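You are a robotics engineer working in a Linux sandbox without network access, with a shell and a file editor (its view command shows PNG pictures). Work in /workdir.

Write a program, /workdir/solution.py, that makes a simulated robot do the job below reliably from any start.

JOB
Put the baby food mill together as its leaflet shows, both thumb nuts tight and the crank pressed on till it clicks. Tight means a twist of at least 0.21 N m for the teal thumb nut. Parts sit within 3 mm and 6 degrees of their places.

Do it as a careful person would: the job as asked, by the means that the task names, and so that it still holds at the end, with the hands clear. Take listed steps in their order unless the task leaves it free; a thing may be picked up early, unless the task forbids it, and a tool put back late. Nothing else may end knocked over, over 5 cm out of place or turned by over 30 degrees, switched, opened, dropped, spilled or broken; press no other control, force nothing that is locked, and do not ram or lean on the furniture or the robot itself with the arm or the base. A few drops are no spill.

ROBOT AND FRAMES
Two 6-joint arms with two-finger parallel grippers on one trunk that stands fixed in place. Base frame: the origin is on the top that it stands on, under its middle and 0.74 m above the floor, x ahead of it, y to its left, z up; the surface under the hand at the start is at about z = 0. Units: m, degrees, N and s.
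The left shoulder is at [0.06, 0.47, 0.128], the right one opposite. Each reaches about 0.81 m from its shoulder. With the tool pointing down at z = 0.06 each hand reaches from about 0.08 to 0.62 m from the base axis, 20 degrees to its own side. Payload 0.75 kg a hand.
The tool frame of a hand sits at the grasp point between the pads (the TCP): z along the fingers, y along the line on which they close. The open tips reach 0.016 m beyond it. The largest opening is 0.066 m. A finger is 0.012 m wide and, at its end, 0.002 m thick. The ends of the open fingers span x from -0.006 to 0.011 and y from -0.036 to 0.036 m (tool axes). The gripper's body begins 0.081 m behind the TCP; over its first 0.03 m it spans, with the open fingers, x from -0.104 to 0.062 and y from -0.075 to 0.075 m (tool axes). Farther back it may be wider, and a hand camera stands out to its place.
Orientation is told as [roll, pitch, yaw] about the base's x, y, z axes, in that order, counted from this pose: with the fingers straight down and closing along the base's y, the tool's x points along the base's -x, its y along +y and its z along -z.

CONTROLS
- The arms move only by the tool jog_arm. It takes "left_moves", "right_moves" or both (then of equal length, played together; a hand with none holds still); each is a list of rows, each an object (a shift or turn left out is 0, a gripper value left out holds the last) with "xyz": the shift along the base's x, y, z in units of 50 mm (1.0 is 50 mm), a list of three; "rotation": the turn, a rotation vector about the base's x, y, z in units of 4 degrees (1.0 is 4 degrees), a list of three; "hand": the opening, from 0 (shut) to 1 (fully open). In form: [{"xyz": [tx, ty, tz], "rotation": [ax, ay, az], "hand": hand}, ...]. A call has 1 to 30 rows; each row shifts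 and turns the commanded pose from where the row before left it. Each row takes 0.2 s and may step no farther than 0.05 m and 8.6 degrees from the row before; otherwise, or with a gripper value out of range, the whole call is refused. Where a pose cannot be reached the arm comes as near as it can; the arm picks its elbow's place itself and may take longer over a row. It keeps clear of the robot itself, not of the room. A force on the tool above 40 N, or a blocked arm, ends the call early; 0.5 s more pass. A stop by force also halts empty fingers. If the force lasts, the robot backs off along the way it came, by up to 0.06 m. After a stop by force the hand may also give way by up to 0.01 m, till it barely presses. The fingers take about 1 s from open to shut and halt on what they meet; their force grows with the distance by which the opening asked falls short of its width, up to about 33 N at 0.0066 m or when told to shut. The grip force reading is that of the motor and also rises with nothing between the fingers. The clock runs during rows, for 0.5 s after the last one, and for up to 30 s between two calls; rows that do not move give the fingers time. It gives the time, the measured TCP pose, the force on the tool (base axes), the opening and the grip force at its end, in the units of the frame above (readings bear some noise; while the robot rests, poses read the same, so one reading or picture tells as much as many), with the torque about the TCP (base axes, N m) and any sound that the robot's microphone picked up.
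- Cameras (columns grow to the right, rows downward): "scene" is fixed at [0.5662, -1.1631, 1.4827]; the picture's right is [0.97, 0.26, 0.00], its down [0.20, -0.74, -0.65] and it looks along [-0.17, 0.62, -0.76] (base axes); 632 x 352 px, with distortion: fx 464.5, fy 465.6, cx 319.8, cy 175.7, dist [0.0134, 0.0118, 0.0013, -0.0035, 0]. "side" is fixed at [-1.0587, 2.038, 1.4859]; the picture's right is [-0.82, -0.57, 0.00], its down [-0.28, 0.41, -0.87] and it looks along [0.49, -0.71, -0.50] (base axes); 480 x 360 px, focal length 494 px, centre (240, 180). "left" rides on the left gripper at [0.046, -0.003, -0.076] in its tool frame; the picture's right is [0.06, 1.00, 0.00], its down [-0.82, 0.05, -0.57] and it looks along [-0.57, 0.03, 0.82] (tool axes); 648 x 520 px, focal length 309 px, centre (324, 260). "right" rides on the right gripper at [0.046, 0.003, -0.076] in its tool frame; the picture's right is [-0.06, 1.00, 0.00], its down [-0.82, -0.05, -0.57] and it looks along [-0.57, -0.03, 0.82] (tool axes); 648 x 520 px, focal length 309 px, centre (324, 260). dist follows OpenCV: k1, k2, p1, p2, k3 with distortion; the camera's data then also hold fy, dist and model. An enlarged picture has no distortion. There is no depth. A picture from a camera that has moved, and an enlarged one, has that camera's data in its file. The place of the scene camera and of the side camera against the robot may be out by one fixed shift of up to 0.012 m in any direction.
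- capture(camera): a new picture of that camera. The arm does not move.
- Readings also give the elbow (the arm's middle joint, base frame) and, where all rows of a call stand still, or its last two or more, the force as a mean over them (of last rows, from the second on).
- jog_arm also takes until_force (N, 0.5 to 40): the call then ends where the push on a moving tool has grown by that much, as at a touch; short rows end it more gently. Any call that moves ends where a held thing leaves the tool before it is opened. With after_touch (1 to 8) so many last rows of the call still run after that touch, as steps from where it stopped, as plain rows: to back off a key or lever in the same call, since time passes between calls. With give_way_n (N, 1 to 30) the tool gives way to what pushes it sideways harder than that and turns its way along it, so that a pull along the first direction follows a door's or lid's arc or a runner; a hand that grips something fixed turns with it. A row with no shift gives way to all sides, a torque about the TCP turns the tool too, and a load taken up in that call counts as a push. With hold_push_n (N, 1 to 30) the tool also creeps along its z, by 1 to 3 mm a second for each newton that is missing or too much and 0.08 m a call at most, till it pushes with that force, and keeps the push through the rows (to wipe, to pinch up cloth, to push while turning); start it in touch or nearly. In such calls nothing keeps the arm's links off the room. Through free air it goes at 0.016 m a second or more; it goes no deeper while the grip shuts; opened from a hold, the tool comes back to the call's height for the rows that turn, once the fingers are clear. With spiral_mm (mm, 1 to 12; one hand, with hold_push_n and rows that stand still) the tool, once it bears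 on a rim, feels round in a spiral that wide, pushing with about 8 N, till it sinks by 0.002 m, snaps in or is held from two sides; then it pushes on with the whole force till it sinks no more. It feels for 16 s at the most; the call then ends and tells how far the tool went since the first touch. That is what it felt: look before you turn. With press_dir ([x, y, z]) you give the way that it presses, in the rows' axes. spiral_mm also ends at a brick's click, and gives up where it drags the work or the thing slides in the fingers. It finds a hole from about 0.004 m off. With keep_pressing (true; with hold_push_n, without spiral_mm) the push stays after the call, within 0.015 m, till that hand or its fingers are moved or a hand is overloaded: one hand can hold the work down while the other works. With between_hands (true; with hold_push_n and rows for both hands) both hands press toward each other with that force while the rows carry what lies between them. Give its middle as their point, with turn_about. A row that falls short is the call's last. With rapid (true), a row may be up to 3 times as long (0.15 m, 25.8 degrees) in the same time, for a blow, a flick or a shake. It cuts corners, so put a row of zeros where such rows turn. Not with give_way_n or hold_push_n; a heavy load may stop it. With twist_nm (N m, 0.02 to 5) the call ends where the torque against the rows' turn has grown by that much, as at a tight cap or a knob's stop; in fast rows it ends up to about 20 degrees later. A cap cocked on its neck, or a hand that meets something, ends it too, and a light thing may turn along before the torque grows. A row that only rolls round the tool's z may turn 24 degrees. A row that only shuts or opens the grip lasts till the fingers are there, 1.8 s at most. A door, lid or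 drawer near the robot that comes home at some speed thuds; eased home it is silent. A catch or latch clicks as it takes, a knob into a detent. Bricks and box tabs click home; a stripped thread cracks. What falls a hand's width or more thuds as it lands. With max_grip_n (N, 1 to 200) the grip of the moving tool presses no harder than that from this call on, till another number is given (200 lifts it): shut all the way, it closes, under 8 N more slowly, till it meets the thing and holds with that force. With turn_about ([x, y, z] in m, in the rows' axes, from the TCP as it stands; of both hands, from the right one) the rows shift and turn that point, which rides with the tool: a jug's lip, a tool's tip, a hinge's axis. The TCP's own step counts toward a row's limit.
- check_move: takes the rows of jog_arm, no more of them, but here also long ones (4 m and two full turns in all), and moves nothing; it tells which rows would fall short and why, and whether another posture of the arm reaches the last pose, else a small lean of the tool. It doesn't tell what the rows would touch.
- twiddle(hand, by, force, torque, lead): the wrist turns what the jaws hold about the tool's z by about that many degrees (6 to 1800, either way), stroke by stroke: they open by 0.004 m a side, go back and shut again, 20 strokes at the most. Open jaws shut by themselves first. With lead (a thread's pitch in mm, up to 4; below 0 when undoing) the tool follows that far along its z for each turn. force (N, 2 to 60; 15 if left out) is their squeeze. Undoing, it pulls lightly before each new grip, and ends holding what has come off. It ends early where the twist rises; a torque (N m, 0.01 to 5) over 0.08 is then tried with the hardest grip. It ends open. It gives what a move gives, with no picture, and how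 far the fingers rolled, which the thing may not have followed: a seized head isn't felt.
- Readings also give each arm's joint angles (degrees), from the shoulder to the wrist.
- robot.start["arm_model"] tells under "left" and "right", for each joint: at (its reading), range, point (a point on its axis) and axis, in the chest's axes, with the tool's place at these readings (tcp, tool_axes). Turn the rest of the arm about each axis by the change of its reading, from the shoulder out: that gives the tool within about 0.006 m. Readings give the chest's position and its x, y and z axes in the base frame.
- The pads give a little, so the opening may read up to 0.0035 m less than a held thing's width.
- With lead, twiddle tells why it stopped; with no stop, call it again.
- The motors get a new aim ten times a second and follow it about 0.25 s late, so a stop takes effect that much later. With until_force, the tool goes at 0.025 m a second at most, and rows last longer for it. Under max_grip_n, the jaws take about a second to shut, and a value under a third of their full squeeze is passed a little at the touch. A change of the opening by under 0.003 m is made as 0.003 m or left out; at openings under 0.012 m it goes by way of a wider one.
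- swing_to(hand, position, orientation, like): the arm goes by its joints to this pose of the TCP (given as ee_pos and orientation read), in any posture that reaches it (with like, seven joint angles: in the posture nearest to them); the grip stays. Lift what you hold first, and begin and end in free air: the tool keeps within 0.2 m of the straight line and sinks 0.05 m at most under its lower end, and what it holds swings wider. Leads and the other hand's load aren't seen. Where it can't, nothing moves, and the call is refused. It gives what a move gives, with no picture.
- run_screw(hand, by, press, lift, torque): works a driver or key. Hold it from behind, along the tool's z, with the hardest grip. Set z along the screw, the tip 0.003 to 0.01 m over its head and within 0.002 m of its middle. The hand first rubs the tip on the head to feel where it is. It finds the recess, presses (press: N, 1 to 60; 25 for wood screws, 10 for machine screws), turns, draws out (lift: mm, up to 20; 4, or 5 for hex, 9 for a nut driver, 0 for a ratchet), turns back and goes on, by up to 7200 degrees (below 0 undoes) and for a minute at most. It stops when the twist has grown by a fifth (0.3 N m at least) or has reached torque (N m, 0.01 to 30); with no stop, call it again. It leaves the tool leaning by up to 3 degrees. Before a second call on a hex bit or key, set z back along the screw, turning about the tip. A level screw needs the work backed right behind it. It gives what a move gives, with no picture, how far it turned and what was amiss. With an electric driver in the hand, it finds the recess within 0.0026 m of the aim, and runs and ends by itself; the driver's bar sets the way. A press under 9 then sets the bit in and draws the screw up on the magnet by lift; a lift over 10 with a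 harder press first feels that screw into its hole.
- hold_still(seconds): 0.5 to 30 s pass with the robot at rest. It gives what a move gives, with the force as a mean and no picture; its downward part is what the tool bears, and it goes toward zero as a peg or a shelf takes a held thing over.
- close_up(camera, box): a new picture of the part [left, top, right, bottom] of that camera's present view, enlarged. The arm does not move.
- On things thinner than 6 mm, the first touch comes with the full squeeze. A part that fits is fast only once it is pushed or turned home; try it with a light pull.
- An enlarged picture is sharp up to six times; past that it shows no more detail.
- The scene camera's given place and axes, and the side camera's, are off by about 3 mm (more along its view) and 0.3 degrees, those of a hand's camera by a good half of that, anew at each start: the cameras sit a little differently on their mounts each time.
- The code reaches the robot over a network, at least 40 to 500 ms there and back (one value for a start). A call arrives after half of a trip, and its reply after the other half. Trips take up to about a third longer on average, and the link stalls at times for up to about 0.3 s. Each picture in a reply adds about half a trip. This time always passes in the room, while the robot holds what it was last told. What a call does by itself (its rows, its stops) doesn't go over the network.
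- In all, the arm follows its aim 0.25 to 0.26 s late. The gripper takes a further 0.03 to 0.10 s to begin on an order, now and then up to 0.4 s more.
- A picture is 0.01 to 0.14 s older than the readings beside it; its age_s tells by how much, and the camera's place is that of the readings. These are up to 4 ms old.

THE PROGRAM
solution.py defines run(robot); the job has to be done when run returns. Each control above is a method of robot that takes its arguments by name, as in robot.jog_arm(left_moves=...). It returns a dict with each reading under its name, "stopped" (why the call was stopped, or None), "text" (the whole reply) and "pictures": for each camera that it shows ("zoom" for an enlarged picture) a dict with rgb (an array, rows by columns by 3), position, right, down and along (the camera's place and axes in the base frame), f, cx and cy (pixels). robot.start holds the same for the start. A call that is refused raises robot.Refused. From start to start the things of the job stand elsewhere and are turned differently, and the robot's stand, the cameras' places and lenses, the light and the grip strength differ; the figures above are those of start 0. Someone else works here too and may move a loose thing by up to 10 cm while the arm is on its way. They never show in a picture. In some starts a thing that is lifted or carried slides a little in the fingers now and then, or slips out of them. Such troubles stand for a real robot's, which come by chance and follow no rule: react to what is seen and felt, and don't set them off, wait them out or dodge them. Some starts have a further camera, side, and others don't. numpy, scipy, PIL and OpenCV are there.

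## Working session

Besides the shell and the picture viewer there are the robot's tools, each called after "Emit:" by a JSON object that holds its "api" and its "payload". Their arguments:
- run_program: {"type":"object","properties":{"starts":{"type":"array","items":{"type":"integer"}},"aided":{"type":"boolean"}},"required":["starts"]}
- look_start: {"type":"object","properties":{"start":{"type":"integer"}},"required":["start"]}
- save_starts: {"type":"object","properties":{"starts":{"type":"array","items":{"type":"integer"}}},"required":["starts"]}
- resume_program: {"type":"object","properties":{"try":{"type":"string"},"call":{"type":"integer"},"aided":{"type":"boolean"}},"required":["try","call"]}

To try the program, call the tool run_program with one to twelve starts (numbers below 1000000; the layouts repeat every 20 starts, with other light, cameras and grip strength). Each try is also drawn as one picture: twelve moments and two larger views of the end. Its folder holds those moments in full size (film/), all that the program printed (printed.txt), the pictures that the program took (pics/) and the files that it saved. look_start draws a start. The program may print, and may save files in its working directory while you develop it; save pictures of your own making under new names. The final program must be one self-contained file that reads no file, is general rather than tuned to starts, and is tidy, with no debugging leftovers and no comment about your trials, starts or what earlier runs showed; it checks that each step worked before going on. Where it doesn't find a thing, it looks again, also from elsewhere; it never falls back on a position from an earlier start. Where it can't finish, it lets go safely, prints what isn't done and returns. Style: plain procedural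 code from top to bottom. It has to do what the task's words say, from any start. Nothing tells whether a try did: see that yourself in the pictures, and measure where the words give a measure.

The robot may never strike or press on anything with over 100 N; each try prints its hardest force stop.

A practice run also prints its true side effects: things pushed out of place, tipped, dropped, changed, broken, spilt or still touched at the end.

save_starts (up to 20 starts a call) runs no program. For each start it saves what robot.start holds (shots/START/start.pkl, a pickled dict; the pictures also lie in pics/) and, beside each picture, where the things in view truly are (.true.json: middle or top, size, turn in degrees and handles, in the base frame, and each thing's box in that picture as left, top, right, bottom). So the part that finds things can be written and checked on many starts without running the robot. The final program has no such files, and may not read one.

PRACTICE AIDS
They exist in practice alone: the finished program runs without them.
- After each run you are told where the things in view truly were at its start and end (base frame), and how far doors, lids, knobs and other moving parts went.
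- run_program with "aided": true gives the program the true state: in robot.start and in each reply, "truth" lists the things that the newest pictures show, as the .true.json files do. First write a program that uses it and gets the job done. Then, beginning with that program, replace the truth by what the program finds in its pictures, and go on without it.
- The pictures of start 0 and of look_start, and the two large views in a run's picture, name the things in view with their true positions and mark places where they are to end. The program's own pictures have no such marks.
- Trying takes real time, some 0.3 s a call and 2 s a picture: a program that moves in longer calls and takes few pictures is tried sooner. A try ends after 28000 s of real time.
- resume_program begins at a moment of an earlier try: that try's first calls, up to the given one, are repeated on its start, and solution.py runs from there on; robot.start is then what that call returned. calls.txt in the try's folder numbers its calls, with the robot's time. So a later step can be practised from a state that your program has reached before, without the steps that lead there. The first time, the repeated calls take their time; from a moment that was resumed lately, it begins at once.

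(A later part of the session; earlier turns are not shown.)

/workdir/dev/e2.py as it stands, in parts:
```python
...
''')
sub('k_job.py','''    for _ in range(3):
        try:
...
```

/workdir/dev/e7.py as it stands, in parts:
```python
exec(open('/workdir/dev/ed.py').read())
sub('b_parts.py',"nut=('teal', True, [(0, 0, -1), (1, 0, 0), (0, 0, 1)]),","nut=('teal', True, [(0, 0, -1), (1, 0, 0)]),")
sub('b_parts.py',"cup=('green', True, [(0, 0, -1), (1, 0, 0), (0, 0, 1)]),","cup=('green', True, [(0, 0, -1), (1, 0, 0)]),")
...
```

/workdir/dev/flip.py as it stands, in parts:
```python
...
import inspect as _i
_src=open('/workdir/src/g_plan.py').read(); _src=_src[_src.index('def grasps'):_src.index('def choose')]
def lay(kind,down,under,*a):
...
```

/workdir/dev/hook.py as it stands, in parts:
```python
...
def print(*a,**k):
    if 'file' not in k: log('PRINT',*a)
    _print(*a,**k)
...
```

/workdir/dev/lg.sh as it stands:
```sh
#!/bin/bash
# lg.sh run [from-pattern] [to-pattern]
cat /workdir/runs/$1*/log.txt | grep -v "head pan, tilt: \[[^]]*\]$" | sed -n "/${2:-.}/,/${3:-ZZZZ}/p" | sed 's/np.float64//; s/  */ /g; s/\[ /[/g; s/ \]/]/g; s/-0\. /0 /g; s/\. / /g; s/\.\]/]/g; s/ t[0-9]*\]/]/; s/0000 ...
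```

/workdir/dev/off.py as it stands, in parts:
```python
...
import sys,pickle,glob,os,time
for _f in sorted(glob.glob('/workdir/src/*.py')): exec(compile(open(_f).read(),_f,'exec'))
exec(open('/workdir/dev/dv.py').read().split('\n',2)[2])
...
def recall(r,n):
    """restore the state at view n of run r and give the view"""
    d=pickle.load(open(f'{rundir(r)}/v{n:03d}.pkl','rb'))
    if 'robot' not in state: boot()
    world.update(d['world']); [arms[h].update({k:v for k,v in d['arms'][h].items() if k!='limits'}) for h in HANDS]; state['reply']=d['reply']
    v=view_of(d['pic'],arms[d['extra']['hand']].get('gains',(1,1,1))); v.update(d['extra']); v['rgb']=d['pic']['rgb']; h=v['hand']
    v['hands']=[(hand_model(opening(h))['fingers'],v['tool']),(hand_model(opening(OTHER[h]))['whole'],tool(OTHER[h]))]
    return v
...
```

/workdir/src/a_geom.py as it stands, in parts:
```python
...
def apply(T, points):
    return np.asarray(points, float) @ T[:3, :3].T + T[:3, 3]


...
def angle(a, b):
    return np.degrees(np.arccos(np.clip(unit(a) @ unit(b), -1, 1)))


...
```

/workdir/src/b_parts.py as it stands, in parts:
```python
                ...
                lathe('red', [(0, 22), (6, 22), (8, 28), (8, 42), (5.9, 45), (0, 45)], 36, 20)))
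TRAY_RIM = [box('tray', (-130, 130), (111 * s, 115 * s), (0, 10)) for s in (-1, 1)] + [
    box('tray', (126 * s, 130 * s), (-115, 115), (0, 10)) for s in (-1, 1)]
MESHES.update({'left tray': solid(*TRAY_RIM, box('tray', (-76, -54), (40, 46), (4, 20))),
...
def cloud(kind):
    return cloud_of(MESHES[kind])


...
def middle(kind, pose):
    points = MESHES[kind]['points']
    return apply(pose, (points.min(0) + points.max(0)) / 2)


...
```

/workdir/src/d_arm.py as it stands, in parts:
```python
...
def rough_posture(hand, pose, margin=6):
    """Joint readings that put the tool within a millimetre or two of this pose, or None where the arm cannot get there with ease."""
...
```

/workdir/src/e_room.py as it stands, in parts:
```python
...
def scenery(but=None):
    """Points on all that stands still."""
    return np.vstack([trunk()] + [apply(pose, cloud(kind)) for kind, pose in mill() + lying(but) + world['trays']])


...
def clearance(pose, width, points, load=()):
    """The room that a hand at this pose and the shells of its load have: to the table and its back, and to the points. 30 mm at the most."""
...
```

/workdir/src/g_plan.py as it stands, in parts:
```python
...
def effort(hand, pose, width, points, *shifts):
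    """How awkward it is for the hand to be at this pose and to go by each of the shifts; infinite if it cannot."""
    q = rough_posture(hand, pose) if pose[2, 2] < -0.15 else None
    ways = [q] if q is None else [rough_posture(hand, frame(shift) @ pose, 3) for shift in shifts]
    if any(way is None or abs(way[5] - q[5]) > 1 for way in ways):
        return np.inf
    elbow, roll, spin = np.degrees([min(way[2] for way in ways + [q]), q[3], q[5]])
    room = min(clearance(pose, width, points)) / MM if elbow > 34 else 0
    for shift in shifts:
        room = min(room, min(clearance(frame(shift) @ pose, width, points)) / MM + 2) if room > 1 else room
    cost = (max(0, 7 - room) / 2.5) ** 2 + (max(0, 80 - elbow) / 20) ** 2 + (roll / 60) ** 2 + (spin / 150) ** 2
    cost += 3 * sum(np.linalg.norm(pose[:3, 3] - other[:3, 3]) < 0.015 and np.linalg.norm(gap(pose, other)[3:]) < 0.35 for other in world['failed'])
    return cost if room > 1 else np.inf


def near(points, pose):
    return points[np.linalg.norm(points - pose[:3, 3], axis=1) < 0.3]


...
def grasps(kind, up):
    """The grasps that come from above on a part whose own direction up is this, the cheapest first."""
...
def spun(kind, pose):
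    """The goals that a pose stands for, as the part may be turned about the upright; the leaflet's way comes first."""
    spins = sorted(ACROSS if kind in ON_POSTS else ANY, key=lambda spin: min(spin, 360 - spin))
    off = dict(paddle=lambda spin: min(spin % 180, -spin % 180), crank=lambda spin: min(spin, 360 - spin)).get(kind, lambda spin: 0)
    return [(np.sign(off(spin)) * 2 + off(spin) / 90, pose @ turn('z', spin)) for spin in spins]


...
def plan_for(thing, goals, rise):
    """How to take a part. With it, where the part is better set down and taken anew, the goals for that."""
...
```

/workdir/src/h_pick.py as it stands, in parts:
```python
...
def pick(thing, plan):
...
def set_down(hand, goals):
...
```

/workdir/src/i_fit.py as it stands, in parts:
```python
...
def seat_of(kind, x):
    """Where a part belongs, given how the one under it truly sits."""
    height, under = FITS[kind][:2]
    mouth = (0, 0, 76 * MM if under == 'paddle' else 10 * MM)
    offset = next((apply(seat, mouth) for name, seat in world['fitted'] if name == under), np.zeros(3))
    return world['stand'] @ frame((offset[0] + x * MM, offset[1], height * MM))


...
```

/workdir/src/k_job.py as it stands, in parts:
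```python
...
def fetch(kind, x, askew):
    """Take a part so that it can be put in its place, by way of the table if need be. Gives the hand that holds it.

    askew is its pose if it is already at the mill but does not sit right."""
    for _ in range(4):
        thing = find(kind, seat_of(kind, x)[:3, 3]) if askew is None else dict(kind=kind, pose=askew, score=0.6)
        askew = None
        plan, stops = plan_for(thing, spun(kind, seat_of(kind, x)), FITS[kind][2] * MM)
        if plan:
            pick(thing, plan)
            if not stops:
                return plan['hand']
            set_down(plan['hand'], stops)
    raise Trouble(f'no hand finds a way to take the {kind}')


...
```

Emit:
{"api": "run_program", "payload": {"starts": [130,131,132,133,134,135,136,137,138,139]}}

```text
start 130: the program ran to its end; ended at 1255 s after 655 calls; force stops 0; side effects: none; picture: runs/069_start130/film.png
truly, at the start (base frame, m): food mill stand middle [0.245, 0.02, 0.077], turned -90.0 degrees; green catch cup middle [0.22, 0.22, 0.028], turned -90.0 degrees; orange mill hopper middle [0.335, 0.275, 0.033], turned -90.0 degrees; sieve disc middle [0.355, -0.18, 0.013], turned -90.0 degrees; yellow mill paddle middle [0.426, -0.344, 0.007], turned -31.0 degrees; green spacer sleeve middle [0.36, -0.25, 0.016], turned 38.0 degrees; cream mill bridge middle [0.21, -0.235, 0.01], turned -90.0 degrees; teal thumb nut middle [0.28, -0.383, 0.008], turned -171.0 degrees; teal thumb nut middle [0.28, -0.295, 0.012], turned -90.0 degrees; red mill crank middle [0.229, 0.435, 0.01], turned -163.0 degrees; food mill leaflet middle [0.533, 0.149, 0.133], turned -90.0 degrees; paddle tray middle [0.285, -0.235, 0.01], turned -90.0 degrees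; hopper tray middle [0.285, 0.275, 0.01], turned -90.0 degrees
truly, at the end (base frame, m): food mill stand middle [0.246, 0.022, 0.077], turned -90.0 degrees; green catch cup middle [0.247, 0.021, 0.042], turned -89.0 degrees; orange mill hopper middle [0.247, 0.023, 0.101], turned -90.0 degrees; sieve disc middle [0.247, 0.023, 0.087], turned -39.0 degrees; yellow mill paddle middle [0.247, 0.022, 0.121], turned 91.0 degrees; green spacer sleeve middle [0.247, 0.023, 0.115], turned 68.0 degrees; cream mill bridge middle [0.247, 0.023, 0.135], turned 90.0 degrees; teal thumb nut middle [0.247, -0.05, 0.149], turned -154.0 degrees; teal thumb nut middle [0.246, 0.094, 0.149], turned -73.0 degrees; red mill crank middle [0.258, 0.012, 0.167], turned -43.0 degrees; hopper tray middle [0.285, 0.275, 0.01], turned -90.0 degrees; paddle tray middle [0.285, -0.235, 0.01], turned -90.0 degrees; food mill leaflet middle [0.533, 0.149, 0.133], turned -90.0 degrees
Trying again: no hand finds a way to take the paddle.
Trying again: no hand finds a way to take the paddle.
Trying again: the bridge is not where it was.
The mill is put together.

start 131: the program ran to its end; ended at 1061 s after 597 calls; force stops 0; side effects: none; picture: runs/069_start131/film.png
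truly, at the start (base frame, m): food mill stand middle [0.295, 0.02, 0.077], turned -90.0 degrees; green catch cup middle [0.27, 0.22, 0.028], turned -90.0 degrees; orange mill hopper middle [0.385, 0.275, 0.033], turned -90.0 degrees; sieve disc middle [0.405, -0.18, 0.013], turned -90.0 degrees; yellow mill paddle middle [0.343, -0.384, 0.038], turned 16.0 degrees; green spacer sleeve middle [0.445, -0.262, 0.016], turned -113.0 degrees; cream mill bridge middle [0.26, -0.235, 0.01], turned -90.0 degrees; teal thumb nut middle [0.33, -0.235, 0.012], turned -90.0 degrees; teal thumb nut middle [0.098, -0.241, 0.008], turned -92.0 degrees; red mill crank middle [0.272, 0.434, 0.01], turned 20.0 degrees; paddle tray middle [0.335, -0.235, 0.01], turned -90.0 degrees; hopper tray middle [0.335, 0.275, 0.01], turned -90.0 degrees; food mill leaflet middle [0.592, 0.146, 0.133], turned -87.0 degrees
truly, at the end (base frame, m): food mill stand middle [0.292, 0.017, 0.077], turned -90.0 degrees; green catch cup middle [0.292, 0.016, 0.042], turned -90.0 degrees; orange mill hopper middle [0.292, 0.018, 0.1], turned -90.0 degrees; sieve disc middle [0.293, 0.019, 0.087], turned -60.0 degrees; yellow mill paddle middle [0.293, 0.018, 0.121], turned 90.0 degrees; green spacer sleeve middle [0.293, 0.018, 0.116], turned -70.0 degrees; cream mill bridge middle [0.293, 0.017, 0.135], turned -90.0 degrees; teal thumb nut middle [0.293, -0.055, 0.149], turned -67.0 degrees; teal thumb nut middle [0.292, 0.089, 0.149], turned -87.0 degrees; red mill crank middle [0.308, 0.009, 0.167], turned -29.0 degrees; hopper tray middle [0.335, 0.275, 0.01], turned -90.0 degrees; paddle tray middle [0.335, -0.235, 0.01], turned -90.0 degrees; food mill leaflet middle [0.592, 0.146, 0.133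], turned -87.0 degrees
Trying again: the sieve is not where it was.
Trying again: the fingers do not get round the crank.
The mill is put together.

start 132: the program ran to its end; ended at 1003 s after 577 calls; force stops 0; side effects: none; picture: runs/069_start132/film.png
truly, at the start (base frame, m): food mill stand middle [0.295, 0.07, 0.077], turned -90.0 degrees; green catch cup middle [0.294, 0.474, 0.024], turned -10.0 degrees; orange mill hopper middle [0.385, 0.325, 0.033], turned -90.0 degrees; sieve disc middle [0.405, -0.13, 0.013], turned -90.0 degrees; yellow mill paddle middle [0.472, -0.249, 0.036], turned 7.0 degrees; green spacer sleeve middle [0.432, -0.337, 0.012], turned 152.0 degrees; cream mill bridge middle [0.26, -0.185, 0.01], turned -90.0 degrees; teal thumb nut middle [0.155, -0.175, 0.008], turned -122.0 degrees; teal thumb nut middle [0.295, -0.337, 0.008], turned -112.0 degrees; red mill crank middle [0.249, 0.386, 0.014], turned 49.0 degrees; paddle tray middle [0.335, -0.185, 0.01], turned -90.0 degrees; food mill leaflet middle [0.594, 0.187, 0.133], turned -92.0 degrees; hopper tray middle [0.335, 0.325, 0.01], turned -90.0 degrees
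truly, at the end (base frame, m): food mill stand middle [0.295, 0.067, 0.077], turned -90.0 degrees; green catch cup middle [0.295, 0.067, 0.042], turned -55.0 degrees; orange mill hopper middle [0.295, 0.068, 0.101], turned -90.0 degrees; sieve disc middle [0.296, 0.069, 0.087], turned -96.0 degrees; yellow mill paddle middle [0.296, 0.068, 0.121], turned 29.0 degrees; green spacer sleeve middle [0.296, 0.069, 0.115], turned -164.0 degrees; cream mill bridge middle [0.295, 0.068, 0.135], turned -90.0 degrees; teal thumb nut middle [0.295, 0.139, 0.149], turned -119.0 degrees; teal thumb nut middle [0.295, -0.005, 0.149], turned -156.0 degrees; red mill crank middle [0.309, 0.061, 0.167], turned -29.0 degrees; hopper tray middle [0.335, 0.325, 0.01], turned -90.0 degrees; paddle tray middle [0.335, -0.185, 0.01], turned -90.0 degrees; food mill leaflet middle [0.594, 0.187, 0.133], turned -92.0 degrees
The mill is put together.

start 133: the program ran to its end; ended at 889 s after 555 calls; force stops 0; side effects: none; picture: runs/069_start133/film.png
truly, at the start (base frame, m): food mill stand middle [0.245, 0.02, 0.077], turned -90.0 degrees; green catch cup middle [0.225, 0.24, 0.028], turned -90.0 degrees; orange mill hopper middle [0.34, 0.295, 0.033], turned -90.0 degrees; sieve disc middle [0.355, -0.18, 0.013], turned -90.0 degrees; yellow mill paddle middle [0.385, -0.282, 0.042], turned 130.0 degrees; green spacer sleeve middle [0.292, -0.224, 0.016], turned 120.0 degrees; cream mill bridge middle [0.064, -0.233, 0.006], turned 76.0 degrees; teal thumb nut middle [0.242, -0.383, 0.008], turned -105.0 degrees; teal thumb nut middle [0.198, -0.251, 0.012], turned -134.0 degrees; red mill crank middle [0.225, 0.349, 0.027], turned -90.0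 degrees; paddle tray middle [0.285, -0.235, 0.01], turned -90.0 degrees; food mill leaflet middle [0.534, 0.128, 0.133], turned -90.0 degrees; hopper tray middle [0.29, 0.295, 0.01], turned -90.0 degrees
truly, at the end (base frame, m): food mill stand middle [0.245, 0.019, 0.077], turned -90.0 degrees; green catch cup middle [0.245, 0.02, 0.042], turned -90.0 degrees; orange mill hopper middle [0.245, 0.02, 0.1], turned -90.0 degrees; sieve disc middle [0.246, 0.02, 0.087], turned -79.0 degrees; yellow mill paddle middle [0.246, 0.019, 0.121], turned 90.0 degrees; green spacer sleeve middle [0.246, 0.02, 0.115], turned 149.0 degrees; cream mill bridge middle [0.245, 0.019, 0.135], turned 90.0 degrees; teal thumb nut middle [0.245, 0.091, 0.149], turned 65.0 degrees; teal thumb nut middle [0.245, -0.053, 0.149], turned -155.0 degrees; red mill crank middle [0.246, 0.004, 0.167], turned -90.0 degrees; hopper tray middle [0.29, 0.295, 0.01], turned -90.0 degrees; paddle tray middle [0.285, -0.235, 0.01], turned -90.0 degrees; food mill leaflet middle [0.534, 0.128, 0.133], turned -90.0 degrees
The mill is put together.

start 134: the program ran to its end; ended at 1109 s after 559 calls; force stops 0; side effects: none; picture: runs/069_start134/film.png
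truly, at the start (base frame, m): food mill stand middle [0.295, 0.07, 0.077], turned -90.0 degrees; green catch cup middle [0.27, 0.27, 0.028], turned -90.0 degrees; orange mill hopper middle [0.385, 0.325, 0.033], turned -90.0 degrees; sieve disc middle [0.405, -0.13, 0.013], turned -90.0 degrees; yellow mill paddle middle [0.357, -0.31, 0.038], turned 166.0 degrees; green spacer sleeve middle [0.418, -0.204, 0.016], turned 70.0 degrees; cream mill bridge middle [0.26, -0.185, 0.01], turned -90.0 degrees; teal thumb nut middle [0.093, -0.186, 0.008], turned -118.0 degrees; teal thumb nut middle [0.33, -0.245, 0.012], turned -90.0 degrees; red mill crank middle [0.283, 0.353, 0.014], turned 59.0 degrees; paddle tray middle [0.335, -0.185, 0.01], turned -90.0 degrees; food mill leaflet middle [0.598, 0.193, 0.133], turned -91.0 degrees; hopper tray middle [0.335, 0.325, 0.01], turned -90.0 degrees
truly, at the end (base frame, m): food mill stand middle [0.295, 0.071, 0.077], turned -91.0 degrees; green catch cup middle [0.295, 0.07, 0.042], turned -96.0 degrees; orange mill hopper middle [0.295, 0.07, 0.1], turned -91.0 degrees; sieve disc middle [0.295, 0.07, 0.087], turned -95.0 degrees; yellow mill paddle middle [0.295, 0.07, 0.121], turned 92.0 degrees; green spacer sleeve middle [0.296, 0.07, 0.115], turned 101.0 degrees; cream mill bridge middle [0.295, 0.07, 0.135], turned -90.0 degrees; teal thumb nut middle [0.295, 0.143, 0.149], turned -128.0 degrees; teal thumb nut middle [0.294, -0.001, 0.149], turned -44.0 degrees; red mill crank middle [0.309, 0.078, 0.167], turned 30.0 degrees; hopper tray middle [0.335, 0.325, 0.01], turned -90.0 degrees; paddle tray middle [0.335, -0.185, 0.01], turned -90.0 degrees; food mill leaflet middle [0.598, 0.193, 0.133], turned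 -91.0 degrees
The mill is put together.

start 135: the program ran to its end; ended at 945 s after 574 calls; force stops 0; side effects: none; picture: runs/069_start135/film.png
truly, at the start (base frame, m): food mill stand middle [0.245, 0.02, 0.077], turned -90.0 degrees; green catch cup middle [0.22, 0.22, 0.028], turned -90.0 degrees; orange mill hopper middle [0.364, 0.272, 0.033], turned -84.0 degrees; sieve disc middle [0.317, -0.384, 0.009], turned 75.0 degrees; yellow mill paddle middle [0.353, -0.182, 0.042], turned -8.0 degrees; green spacer sleeve middle [0.402, -0.28, 0.016], turned 117.0 degrees; cream mill bridge middle [0.21, -0.235, 0.01], turned -90.0 degrees; teal thumb nut middle [0.28, -0.235, 0.012], turned -90.0 degrees; teal thumb nut middle [0.056, -0.226, 0.008], turned -27.0 degrees; red mill crank middle [0.18, 0.313, 0.017], turned 152.0 degrees; paddle tray middle [0.285, -0.235, 0.01], turned -90.0 degrees; food mill leaflet middle [0.537, 0.148, 0.133], turned -89.0 degrees; hopper tray middle [0.285, 0.275, 0.01], turned -90.0 degrees
truly, at the end (base frame, m): food mill stand middle [0.244, 0.021, 0.077], turned -89.0 degrees; green catch cup middle [0.244, 0.02, 0.042], turned -89.0 degrees; orange mill hopper middle [0.244, 0.022, 0.1], turned -89.0 degrees; sieve disc middle [0.244, 0.022, 0.087], turned 126.0 degrees; yellow mill paddle middle [0.244, 0.021, 0.121], turned 91.0 degrees; green spacer sleeve middle [0.245, 0.021, 0.115], turned -171.0 degrees; cream mill bridge middle [0.244, 0.022, 0.135], turned -89.0 degrees; teal thumb nut middle [0.245, -0.051, 0.149], turned -93.0 degrees; teal thumb nut middle [0.243, 0.093, 0.149], turned -7.0 degrees; red mill crank middle [0.252, 0.008, 0.167], turned -59.0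 degrees; hopper tray middle [0.285, 0.275, 0.01], turned -90.0 degrees; paddle tray middle [0.285, -0.235, 0.01], turned -90.0 degrees; food mill leaflet middle [0.537, 0.148, 0.133], turned -89.0 degrees
The mill is put together.

start 136: the program ran to its end; ended at 884 s after 584 calls; force stops 0; side effects: none; picture: runs/069_start136/film.png
truly, at the start (base frame, m): food mill stand middle [0.295, 0.07, 0.077], turned -90.0 degrees; green catch cup middle [0.27, 0.27, 0.028], turned -90.0 degrees; orange mill hopper middle [0.385, 0.325, 0.033], turned -90.0 degrees; sieve disc middle [0.405, -0.13, 0.013], turned -90.0 degrees; yellow mill paddle middle [0.451, -0.221, 0.042], turned 98.0 degrees; green spacer sleeve middle [0.483, -0.16, 0.012], turned -103.0 degrees; cream mill bridge middle [0.26, -0.185, 0.01], turned -90.0 degrees; teal thumb nut middle [0.317, -0.177, 0.012], turned 101.0 degrees; teal thumb nut middle [0.33, -0.245, 0.012], turned -90.0 degrees; red mill crank middle [0.218, 0.459, 0.01], turned 27.0 degrees; paddle tray middle [0.335, -0.185, 0.01], turned -90.0 degrees; food mill leaflet middle [0.598, 0.197, 0.133], turned -94.0 degrees; hopper tray middle [0.335, 0.325, 0.01], turned -90.0 degrees
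truly, at the end (base frame, m): food mill stand middle [0.292, 0.073, 0.077], turned -90.0 degrees; green catch cup middle [0.292, 0.071, 0.042], turned -91.0 degrees; orange mill hopper middle [0.292, 0.073, 0.1], turned -91.0 degrees; sieve disc middle [0.292, 0.073, 0.087], turned -82.0 degrees; yellow mill paddle middle [0.292, 0.073, 0.121], turned 90.0 degrees; green spacer sleeve middle [0.292, 0.073, 0.115], turned -27.0 degrees; cream mill bridge middle [0.292, 0.073, 0.135], turned -91.0 degrees; teal thumb nut middle [0.291, 0.001, 0.149], turned 82.0 degrees; teal thumb nut middle [0.292, 0.144, 0.149], turned -51.0 degrees; red mill crank middle [0.303, 0.062, 0.167], turned -44.0 degrees; hopper tray middle [0.335, 0.325, 0.01], turned -90.0 degrees; paddle tray middle [0.335, -0.185, 0.01], turned -90.0 degrees; food mill leaflet middle [0.598, 0.197, 0.133], turned -94.0 degrees
The mill is put together.

start 137: the program ran to its end; ended at 1000 s after 585 calls; force stops 0; side effects: none; picture: runs/069_start137/film.png
truly, at the start (base frame, m): food mill stand middle [0.295, 0.07, 0.077], turned -90.0 degrees; green catch cup middle [0.27, 0.27, 0.028], turned -90.0 degrees; orange mill hopper middle [0.385, 0.325, 0.033], turned -90.0 degrees; sieve disc middle [0.429, -0.16, 0.013], turned 76.0 degrees; yellow mill paddle middle [0.497, -0.353, 0.007], turned 32.0 degrees; green spacer sleeve middle [0.386, -0.224, 0.016], turned -92.0 degrees; cream mill bridge middle [0.294, -0.276, 0.01], turned 176.0 degrees; teal thumb nut middle [0.33, -0.185, 0.012], turned -90.0 degrees; teal thumb nut middle [0.307, -0.332, 0.008], turned -63.0 degrees; red mill crank middle [0.27, 0.379, 0.027], turned -90.0 degrees; paddle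 tray middle [0.335, -0.185, 0.01], turned -90.0 degrees; food mill leaflet middle [0.578, 0.217, 0.133], turned -90.0 degrees; hopper tray middle [0.335, 0.325, 0.01], turned -90.0 degrees; cake tray middle [0.295, -0.275, -0.164], turned -90.0 degrees
truly, at the end (base frame, m): food mill stand middle [0.294, 0.071, 0.077], turned -91.0 degrees; green catch cup middle [0.294, 0.07, 0.042], turned -91.0 degrees; orange mill hopper middle [0.294, 0.07, 0.1], turned -91.0 degrees; sieve disc middle [0.294, 0.071, 0.087], turned 104.0 degrees; yellow mill paddle middle [0.294, 0.071, 0.121], turned -91.0 degrees; green spacer sleeve middle [0.295, 0.07, 0.115], turned 54.0 degrees; cream mill bridge middle [0.294, 0.071, 0.135], turned -91.0 degrees; teal thumb nut middle [0.293, -0.001, 0.149], turned -95.0 degrees; teal thumb nut middle [0.295, 0.143, 0.149], turned -46.0 degrees; red mill crank middle [0.294, 0.055, 0.167], turned -90.0 degrees; hopper tray middle [0.335, 0.325, 0.01], turned -90.0 degrees; paddle tray middle [0.335, -0.185, 0.01], turned -90.0 degrees; food mill leaflet middle [0.578, 0.217, 0.133], turned -90.0 degrees; cake tray middle [0.295, -0.275, -0.164], turned -90.0 degrees
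Trying again: the cup is not where it was.
The mill is put together.

start 138: the program ran to its end; ended at 962 s after 587 calls; force stops 0; side effects: none; picture: runs/069_start138/film.png
truly, at the start (base frame, m): food mill stand middle [0.245, 0.02, 0.077], turned -90.0 degrees; green catch cup middle [0.22, 0.22, 0.028], turned -90.0 degrees; orange mill hopper middle [0.335, 0.275, 0.033], turned -90.0 degrees; sieve disc middle [0.394, -0.389, 0.009], turned -19.0 degrees; yellow mill paddle middle [0.4, -0.297, 0.042], turned 66.0 degrees; green spacer sleeve middle [0.289, -0.312, 0.016], turned 104.0 degrees; cream mill bridge middle [0.21, -0.235, 0.01], turned -90.0 degrees; teal thumb nut middle [0.276, -0.388, 0.008], turned 9.0 degrees; teal thumb nut middle [0.101, -0.252, 0.008], turned 25.0 degrees; red mill crank middle [0.212, 0.312, 0.014], turned 158.0 degrees; paddle tray middle [0.285, -0.235, 0.01], turned -90.0 degrees; food mill leaflet middle [0.55, 0.207, 0.133], turned -93.0 degrees; hopper tray middle [0.285, 0.275, 0.01], turned -90.0 degrees
truly, at the end (base frame, m): food mill stand middle [0.245, 0.021, 0.077], turned -90.0 degrees; green catch cup middle [0.246, 0.02, 0.042], turned -94.0 degrees; orange mill hopper middle [0.244, 0.021, 0.1], turned -90.0 degrees; sieve disc middle [0.245, 0.02, 0.087], turned 35.0 degrees; yellow mill paddle middle [0.245, 0.02, 0.121], turned 90.0 degrees; green spacer sleeve middle [0.244, 0.02, 0.115], turned 143.0 degrees; cream mill bridge middle [0.245, 0.021, 0.135], turned -90.0 degrees; teal thumb nut middle [0.245, 0.093, 0.149], turned 86.0 degrees; teal thumb nut middle [0.245, -0.051, 0.149], turned -25.0 degrees; red mill crank middle [0.26, 0.021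, 0.167], turned 3.0 degrees; hopper tray middle [0.285, 0.273, 0.01], turned -90.0 degrees; paddle tray middle [0.285, -0.235, 0.01], turned -90.0 degrees; food mill leaflet middle [0.55, 0.207, 0.133], turned -93.0 degrees
Trying again: the nut is not where it was.
The mill is put together.

start 139: the program ran to its end; ended at 943 s after 596 calls; force stops 0; side effects: none; picture: runs/069_start139/film.png
truly, at the start (base frame, m): food mill stand middle [0.295, 0.07, 0.077], turned -90.0 degrees; green catch cup middle [0.27, 0.27, 0.028], turned -90.0 degrees; orange mill hopper middle [0.385, 0.325, 0.033], turned -90.0 degrees; sieve disc middle [0.405, -0.13, 0.013], turned -90.0 degrees; yellow mill paddle middle [0.391, -0.263, 0.042], turned 162.0 degrees; green spacer sleeve middle [0.383, -0.334, 0.012], turned 140.0 degrees; cream mill bridge middle [0.26, -0.185, 0.01], turned -90.0 degrees; teal thumb nut middle [0.33, -0.185, 0.012], turned -90.0 degrees; teal thumb nut middle [0.332, -0.335, 0.008], turned -99.0 degrees; red mill crank middle [0.295, 0.476, 0.01], turned -4.0 degrees; paddle tray middle [0.335, -0.185, 0.01], turned -90.0 degrees; food mill leaflet middle [0.594, 0.204, 0.133], turned -86.0 degrees; hopper tray middle [0.335, 0.325, 0.01], turned -90.0 degrees
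truly, at the end (base frame, m): food mill stand middle [0.293, 0.069, 0.077], turned -91.0 degrees; green catch cup middle [0.293, 0.068, 0.042], turned -91.0 degrees; orange mill hopper middle [0.293, 0.069, 0.1], turned -91.0 degrees; sieve disc middle [0.293, 0.069, 0.087], turned -95.0 degrees; yellow mill paddle middle [0.293, 0.069, 0.121], turned 88.0 degrees; green spacer sleeve middle [0.293, 0.07, 0.115], turned 170.0 degrees; cream mill bridge middle [0.293, 0.07, 0.135], turned -91.0 degrees; teal thumb nut middle [0.292, -0.003, 0.149], turned -176.0 degrees; teal thumb nut middle [0.294, 0.141, 0.149], turned -136.0 degrees; red mill crank middle [0.304, 0.058, 0.167], turned -44.0 degrees; hopper tray middle [0.335, 0.325, 0.01], turned -90.0 degrees; paddle tray middle [0.335, -0.185, 0.01], turned -90.0 degrees; food mill leaflet middle [0.594, 0.204, 0.133], turned -86.0 degrees
The mill is put together.
```

```bash
cd /workdir; W=150 dev/lg.sh 069_start130 'MARK paddle' 'MARK sleeve' | grep -E "inspect|plan_for|PRINT|load|sharpen" | head -40; W=150 dev/lg.sh 069_start131 'MARK crank' 'PRINT Try' | tail -9;  grep -h -E "left the tool|thud|stopped in" runs/069_*/log.txt | grep -v "torque grew" | cut -c1-140
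```

```text
[c164 v69] inspect paddle True 0.65 [428 -344 6] up [0.14 -0.98 -0.12]
[c164 v69] plan_for paddle direct None
[c166 v70] inspect paddle True 0.62 [428 -344 6] up [0.14 -0.98 -0.12]
[c166 v70] plan_for paddle direct None
[c168 v71] inspect paddle True 0.63 [428 -344 6] up [0.13 -0.98 -0.12]
[c168 v71] plan_for paddle direct None
[c170 v72] inspect paddle True 0.65 [428 -344 6] up [0.13 -0.98 -0.12]
[c170 v72] plan_for paddle direct None
[c170 v72] PRINT Trying again: no hand finds a way to take the paddle.
[c172 v73] inspect paddle True 0.61 [428 -343 5] up [0.13 -0.98 -0.12]
[c172 v73] plan_for paddle direct None
[c174 v74] inspect paddle True 0.59 [429 -342 5] up [0.14 -0.98 -0.12]
[c174 v74] plan_for paddle direct None
[c176 v75] inspect paddle True 0.6 [428 -343 5] up [0.13 -0.99 -0.12]
[c176 v75] plan_for paddle direct None
[c178 v76] inspect paddle True 0.58 [428 -343 6] up [0.13 -0.98 -0.12]
[c178 v76] plan_for paddle direct None
[c178 v76] PRINT Trying again: no hand finds a way to take the paddle.
[c180 v77] inspect paddle True 0.51 [429 -345 7] up [0.15 -0.98 -0.11]
[c180 v77] plan_for paddle DETOUR ('right', 17.1, 'w', 8, 17, 'tilt', 65, [0.1, 1.4, 33.4])
[c184 v78] sharpen 0.86 [428.5 -344.2 6.1] [0.13 -0.99 -0.1]
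[c186 v79] sharpen 0.86 [428.3 -344.2 6.4] [0.12 -0.99 -0.11]
[c193 v80] load 0.78 slid [1.1 1 -0.9 -1.7 0.3 -1] at [330.3 202.5 38.8 -59.7 96.5 -91]
[c196 v81] load 0.86 slid [0 -1 1 -0.9 0.2 -0.4] at [216.6 -146.4 20.1 0.1 0 -13.8]
[c202 v82] inspect paddle True 0.9 [99 -195 35] up [0.01 -0.01 1]
[c202 v82] plan_for paddle direct ('right', 0.7, 'w', 8, 28, 'tilt', 25, [2.5, 0.0, 39.6])
[c205 v83] sharpen 0.92 [98.9 -194.6 35.8] [0.01 0 1]
[c207 v84] sharpen 0.94 [98.9 -194.9 36] [0.01 0 1]
[c211 v85] load 0.93 slid [0.3 -0.1 0.7 -0.6 -0.3 -0.8] at [211.5 -145.5 28.2 1.3 0.1 166]
[c213 v86] load 0.93 slid [0.2 -0.3 -0.3 -0.5 0 -0.1] at [-0.8 1.2 137.3 0.2 -0.7 -179.8]
[c217 v89] load 0.88 slid [0.4 0.8 -1.4 0 0.1 -0.2] at [-0.5 0.7 139.2 0.2 -0.4 -179.6]
[c223 v91] load 0.81 slid [0.3 -0.3 0.1 0.1 -0.2 -0] at [-0.7 0.8 104.8 0.2 -0.1 -179.7]
[c231 v93] load 0.67 slid [-0.2 0 0.5 0 0.2 0.1] at [-1.7 0.6 82.5 0.2 -0.3 -179.6]
[c537 v166] inspect crank True 0.82 [275 434 10] up [-0.11 0.99 0.01]
[c537 v166] plan_for crank direct ('left', 8.3, 'w', 16, 36, 'tilt', 45, [36.3, -2.5, 32.5])
[c538 v166] grip l 36 -> 35.7 0.0
[c540 v167] sharpen 0.98 [272.4 434.6 8.2] [-0.13 0.99 -0.04]
[c541 v167] glide l [-1.8 -0.3 -0.9 0.1 0.4 -0] F [-1 0 1]
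[c542 v168] sharpen 0.92 [272.4 434.6 8.1] [-0.14 0.99 -0.05]
[c545 v168] glide l [-2.2 2.4 -2.4 -0.9 0.6 0.5] F [5 -7 17]
[c545 v168] !! pick the fingers do not get round the crank
[c545 v168] PRINT Trying again: the fingers do not get round the crank.
```

```bash
cd /workdir; cat > /tmp/t.py <<'E'
exec(open('/workdir/dev/off.py').read())
v=recall('69.130',70)
th=[t for t in world['loose'] if t['kind']=='paddle'][0]
print(middle('paddle',th['pose']),[(k,p[:2,3],np.degrees(np.arctan2(p[1,0],p[0,0]))) for k,p in world['trays']],[(t['kind'],t['pose'][:2,3]) for t in world['loose']])
pts=scenery(th); here=np.vstack([near(pts,th['pose']),apply(th['pose'],cloud('paddle'))])
rows=[]
for cost,w,g in grasps('paddle',tuple(th['pose'][2,:3].round(2))):
    at=th['pose']@g; q=rough_posture('right',at)
    if q is not None: rows.append((round(min(clearance(at,17,here))/MM,1),(clearance(at,17,here)/MM).round(1).tolist(),round(cost,1),round(angle(g[:3,2],-UP)),round(np.degrees(q[2])),round(effort('right',at,17,here,0.03*UP,-0.06*at[:3,2]),1)))
for r in sorted(rows,reverse=True)[:12]: print(r)
cv2.imwrite('/tmp/m.png',v['rgb'][::-1,::-1,::-1])
E
python /tmp/t.py
```

```text
[ 0.43 -0.34  0.01] [('left tray', array([0.29, 0.27]), np.float64(0.0)), ('right tray', array([ 0.29, -0.24]), np.float64(0.0))] [('crank', array([0.26, 0.42])), ('bridge', array([ 0.21, -0.24])), ('nut', array([ 0.28, -0.3 ])), ('nut', array([ 0.28, -0.37])), ('paddle', array([ 0.45, -0.31])), ('sleeve', array([ 0.36, -0.25]))]
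(np.float64(0.9), [4.8, 0.9], np.float64(7.7), 80, 112, inf)
(np.float64(0.5), [1.1, 0.5], np.float64(5.2), 55, 137, inf)
(np.float64(0.4), [2.8, 0.4], np.float64(6.6), 65, 121, inf)
(np.float64(0.4), [2.8, 0.4], np.float64(6.6), 65, 120, inf)
(np.float64(0.3), [1.1, 0.3], np.float64(5.2), 55, 136, inf)
(np.float64(0.3), [0.3, 0.5], np.float64(4.8), 45, 139, inf)
(np.float64(0.2), [2.2, 0.2], np.float64(5.7), 65, 133, inf)
(np.float64(0.1), [1.1, 0.1], np.float64(6.0), 80, 112, inf)
(np.float64(0.0), [1.8, 0.0], np.float64(6.0), 55, 125, inf)
(np.float64(-0.1), [2.2, -0.1], np.float64(5.7), 65, 132, inf)
(np.float64(-0.2), [1.8, -0.2], np.float64(6.0), 55, 126, inf)
(np.float64(-0.3), [9.6, -0.3], np.float64(6.9), 80, 121, inf)
```

View /tmp/m.png

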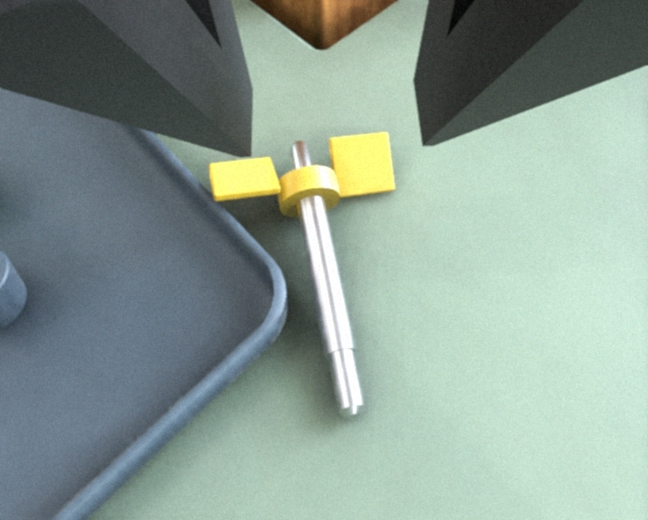

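```bash
cd /workdir; python - <<'E'
def rep(f,a,b):
    p='/workdir/src/'+f; s=open(p).read(); assert s.count(a)==1,(f,a); open(p,'w').write(s.replace(a,b))
rep('b_parts.py',"box('tray', (-130, 130), (111 * s","box('tray', (-124, 124), (111 * s")
rep('b_parts.py',"(126 * s, 130 * s), (-115, 115)","(126 * s, 130 * s), (-109, 109)")
rep('g_plan.py',"""    room = min(clearance(pose, width, points)) / MM if elbow > 34 else 0
""","""    least = max(1 - 0.5 * world['setbacks'], -1.5)
    room = min(clearance(pose, width, points)) / MM if elbow > 34 else least
""")
rep('g_plan.py',"/ MM + 2) if room > 1 else room","/ MM + 2) if room > least else room")
rep('g_plan.py',"return cost if room > 1 else np.inf","return cost if room > least else np.inf")
rep('k_job.py',"""        if plan:
            pick(thing, plan)
            if not stops:
                return plan['hand']
            set_down(plan['hand'], stops)
""","""        if not plan:
            break
        pick(thing, plan)
        if not stops:
            return plan['hand']
        set_down(plan['hand'], stops)
""")
E
cat > /tmp/t.py <<'E'
exec(open('/workdir/dev/off.py').read())
v=recall('69.130',70)
th=[t for t in world['loose'] if t['kind']=='paddle'][0]
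for s in (0,2,5):
    world['setbacks']=s; t=time.time(); p,st=plan_for(th,spun('paddle',seat_of('paddle',0)),0.055); print(s,p and (p['hand'],round(p['cost'],1),p['spread'],round(angle(p['grasp'][:3,2],-UP))),bool(st),round(time.time()-t,1))
E
python /tmp/t.py; dev/build.sh; cp solution.py dev/final_v2.py
```

```text
0 None False 26.6
2 ('right', np.float64(18.5), 17, 55) False 27.4
5 ('right', np.float64(18.5), 17, 55) False 28.8
1936 solution.py
```

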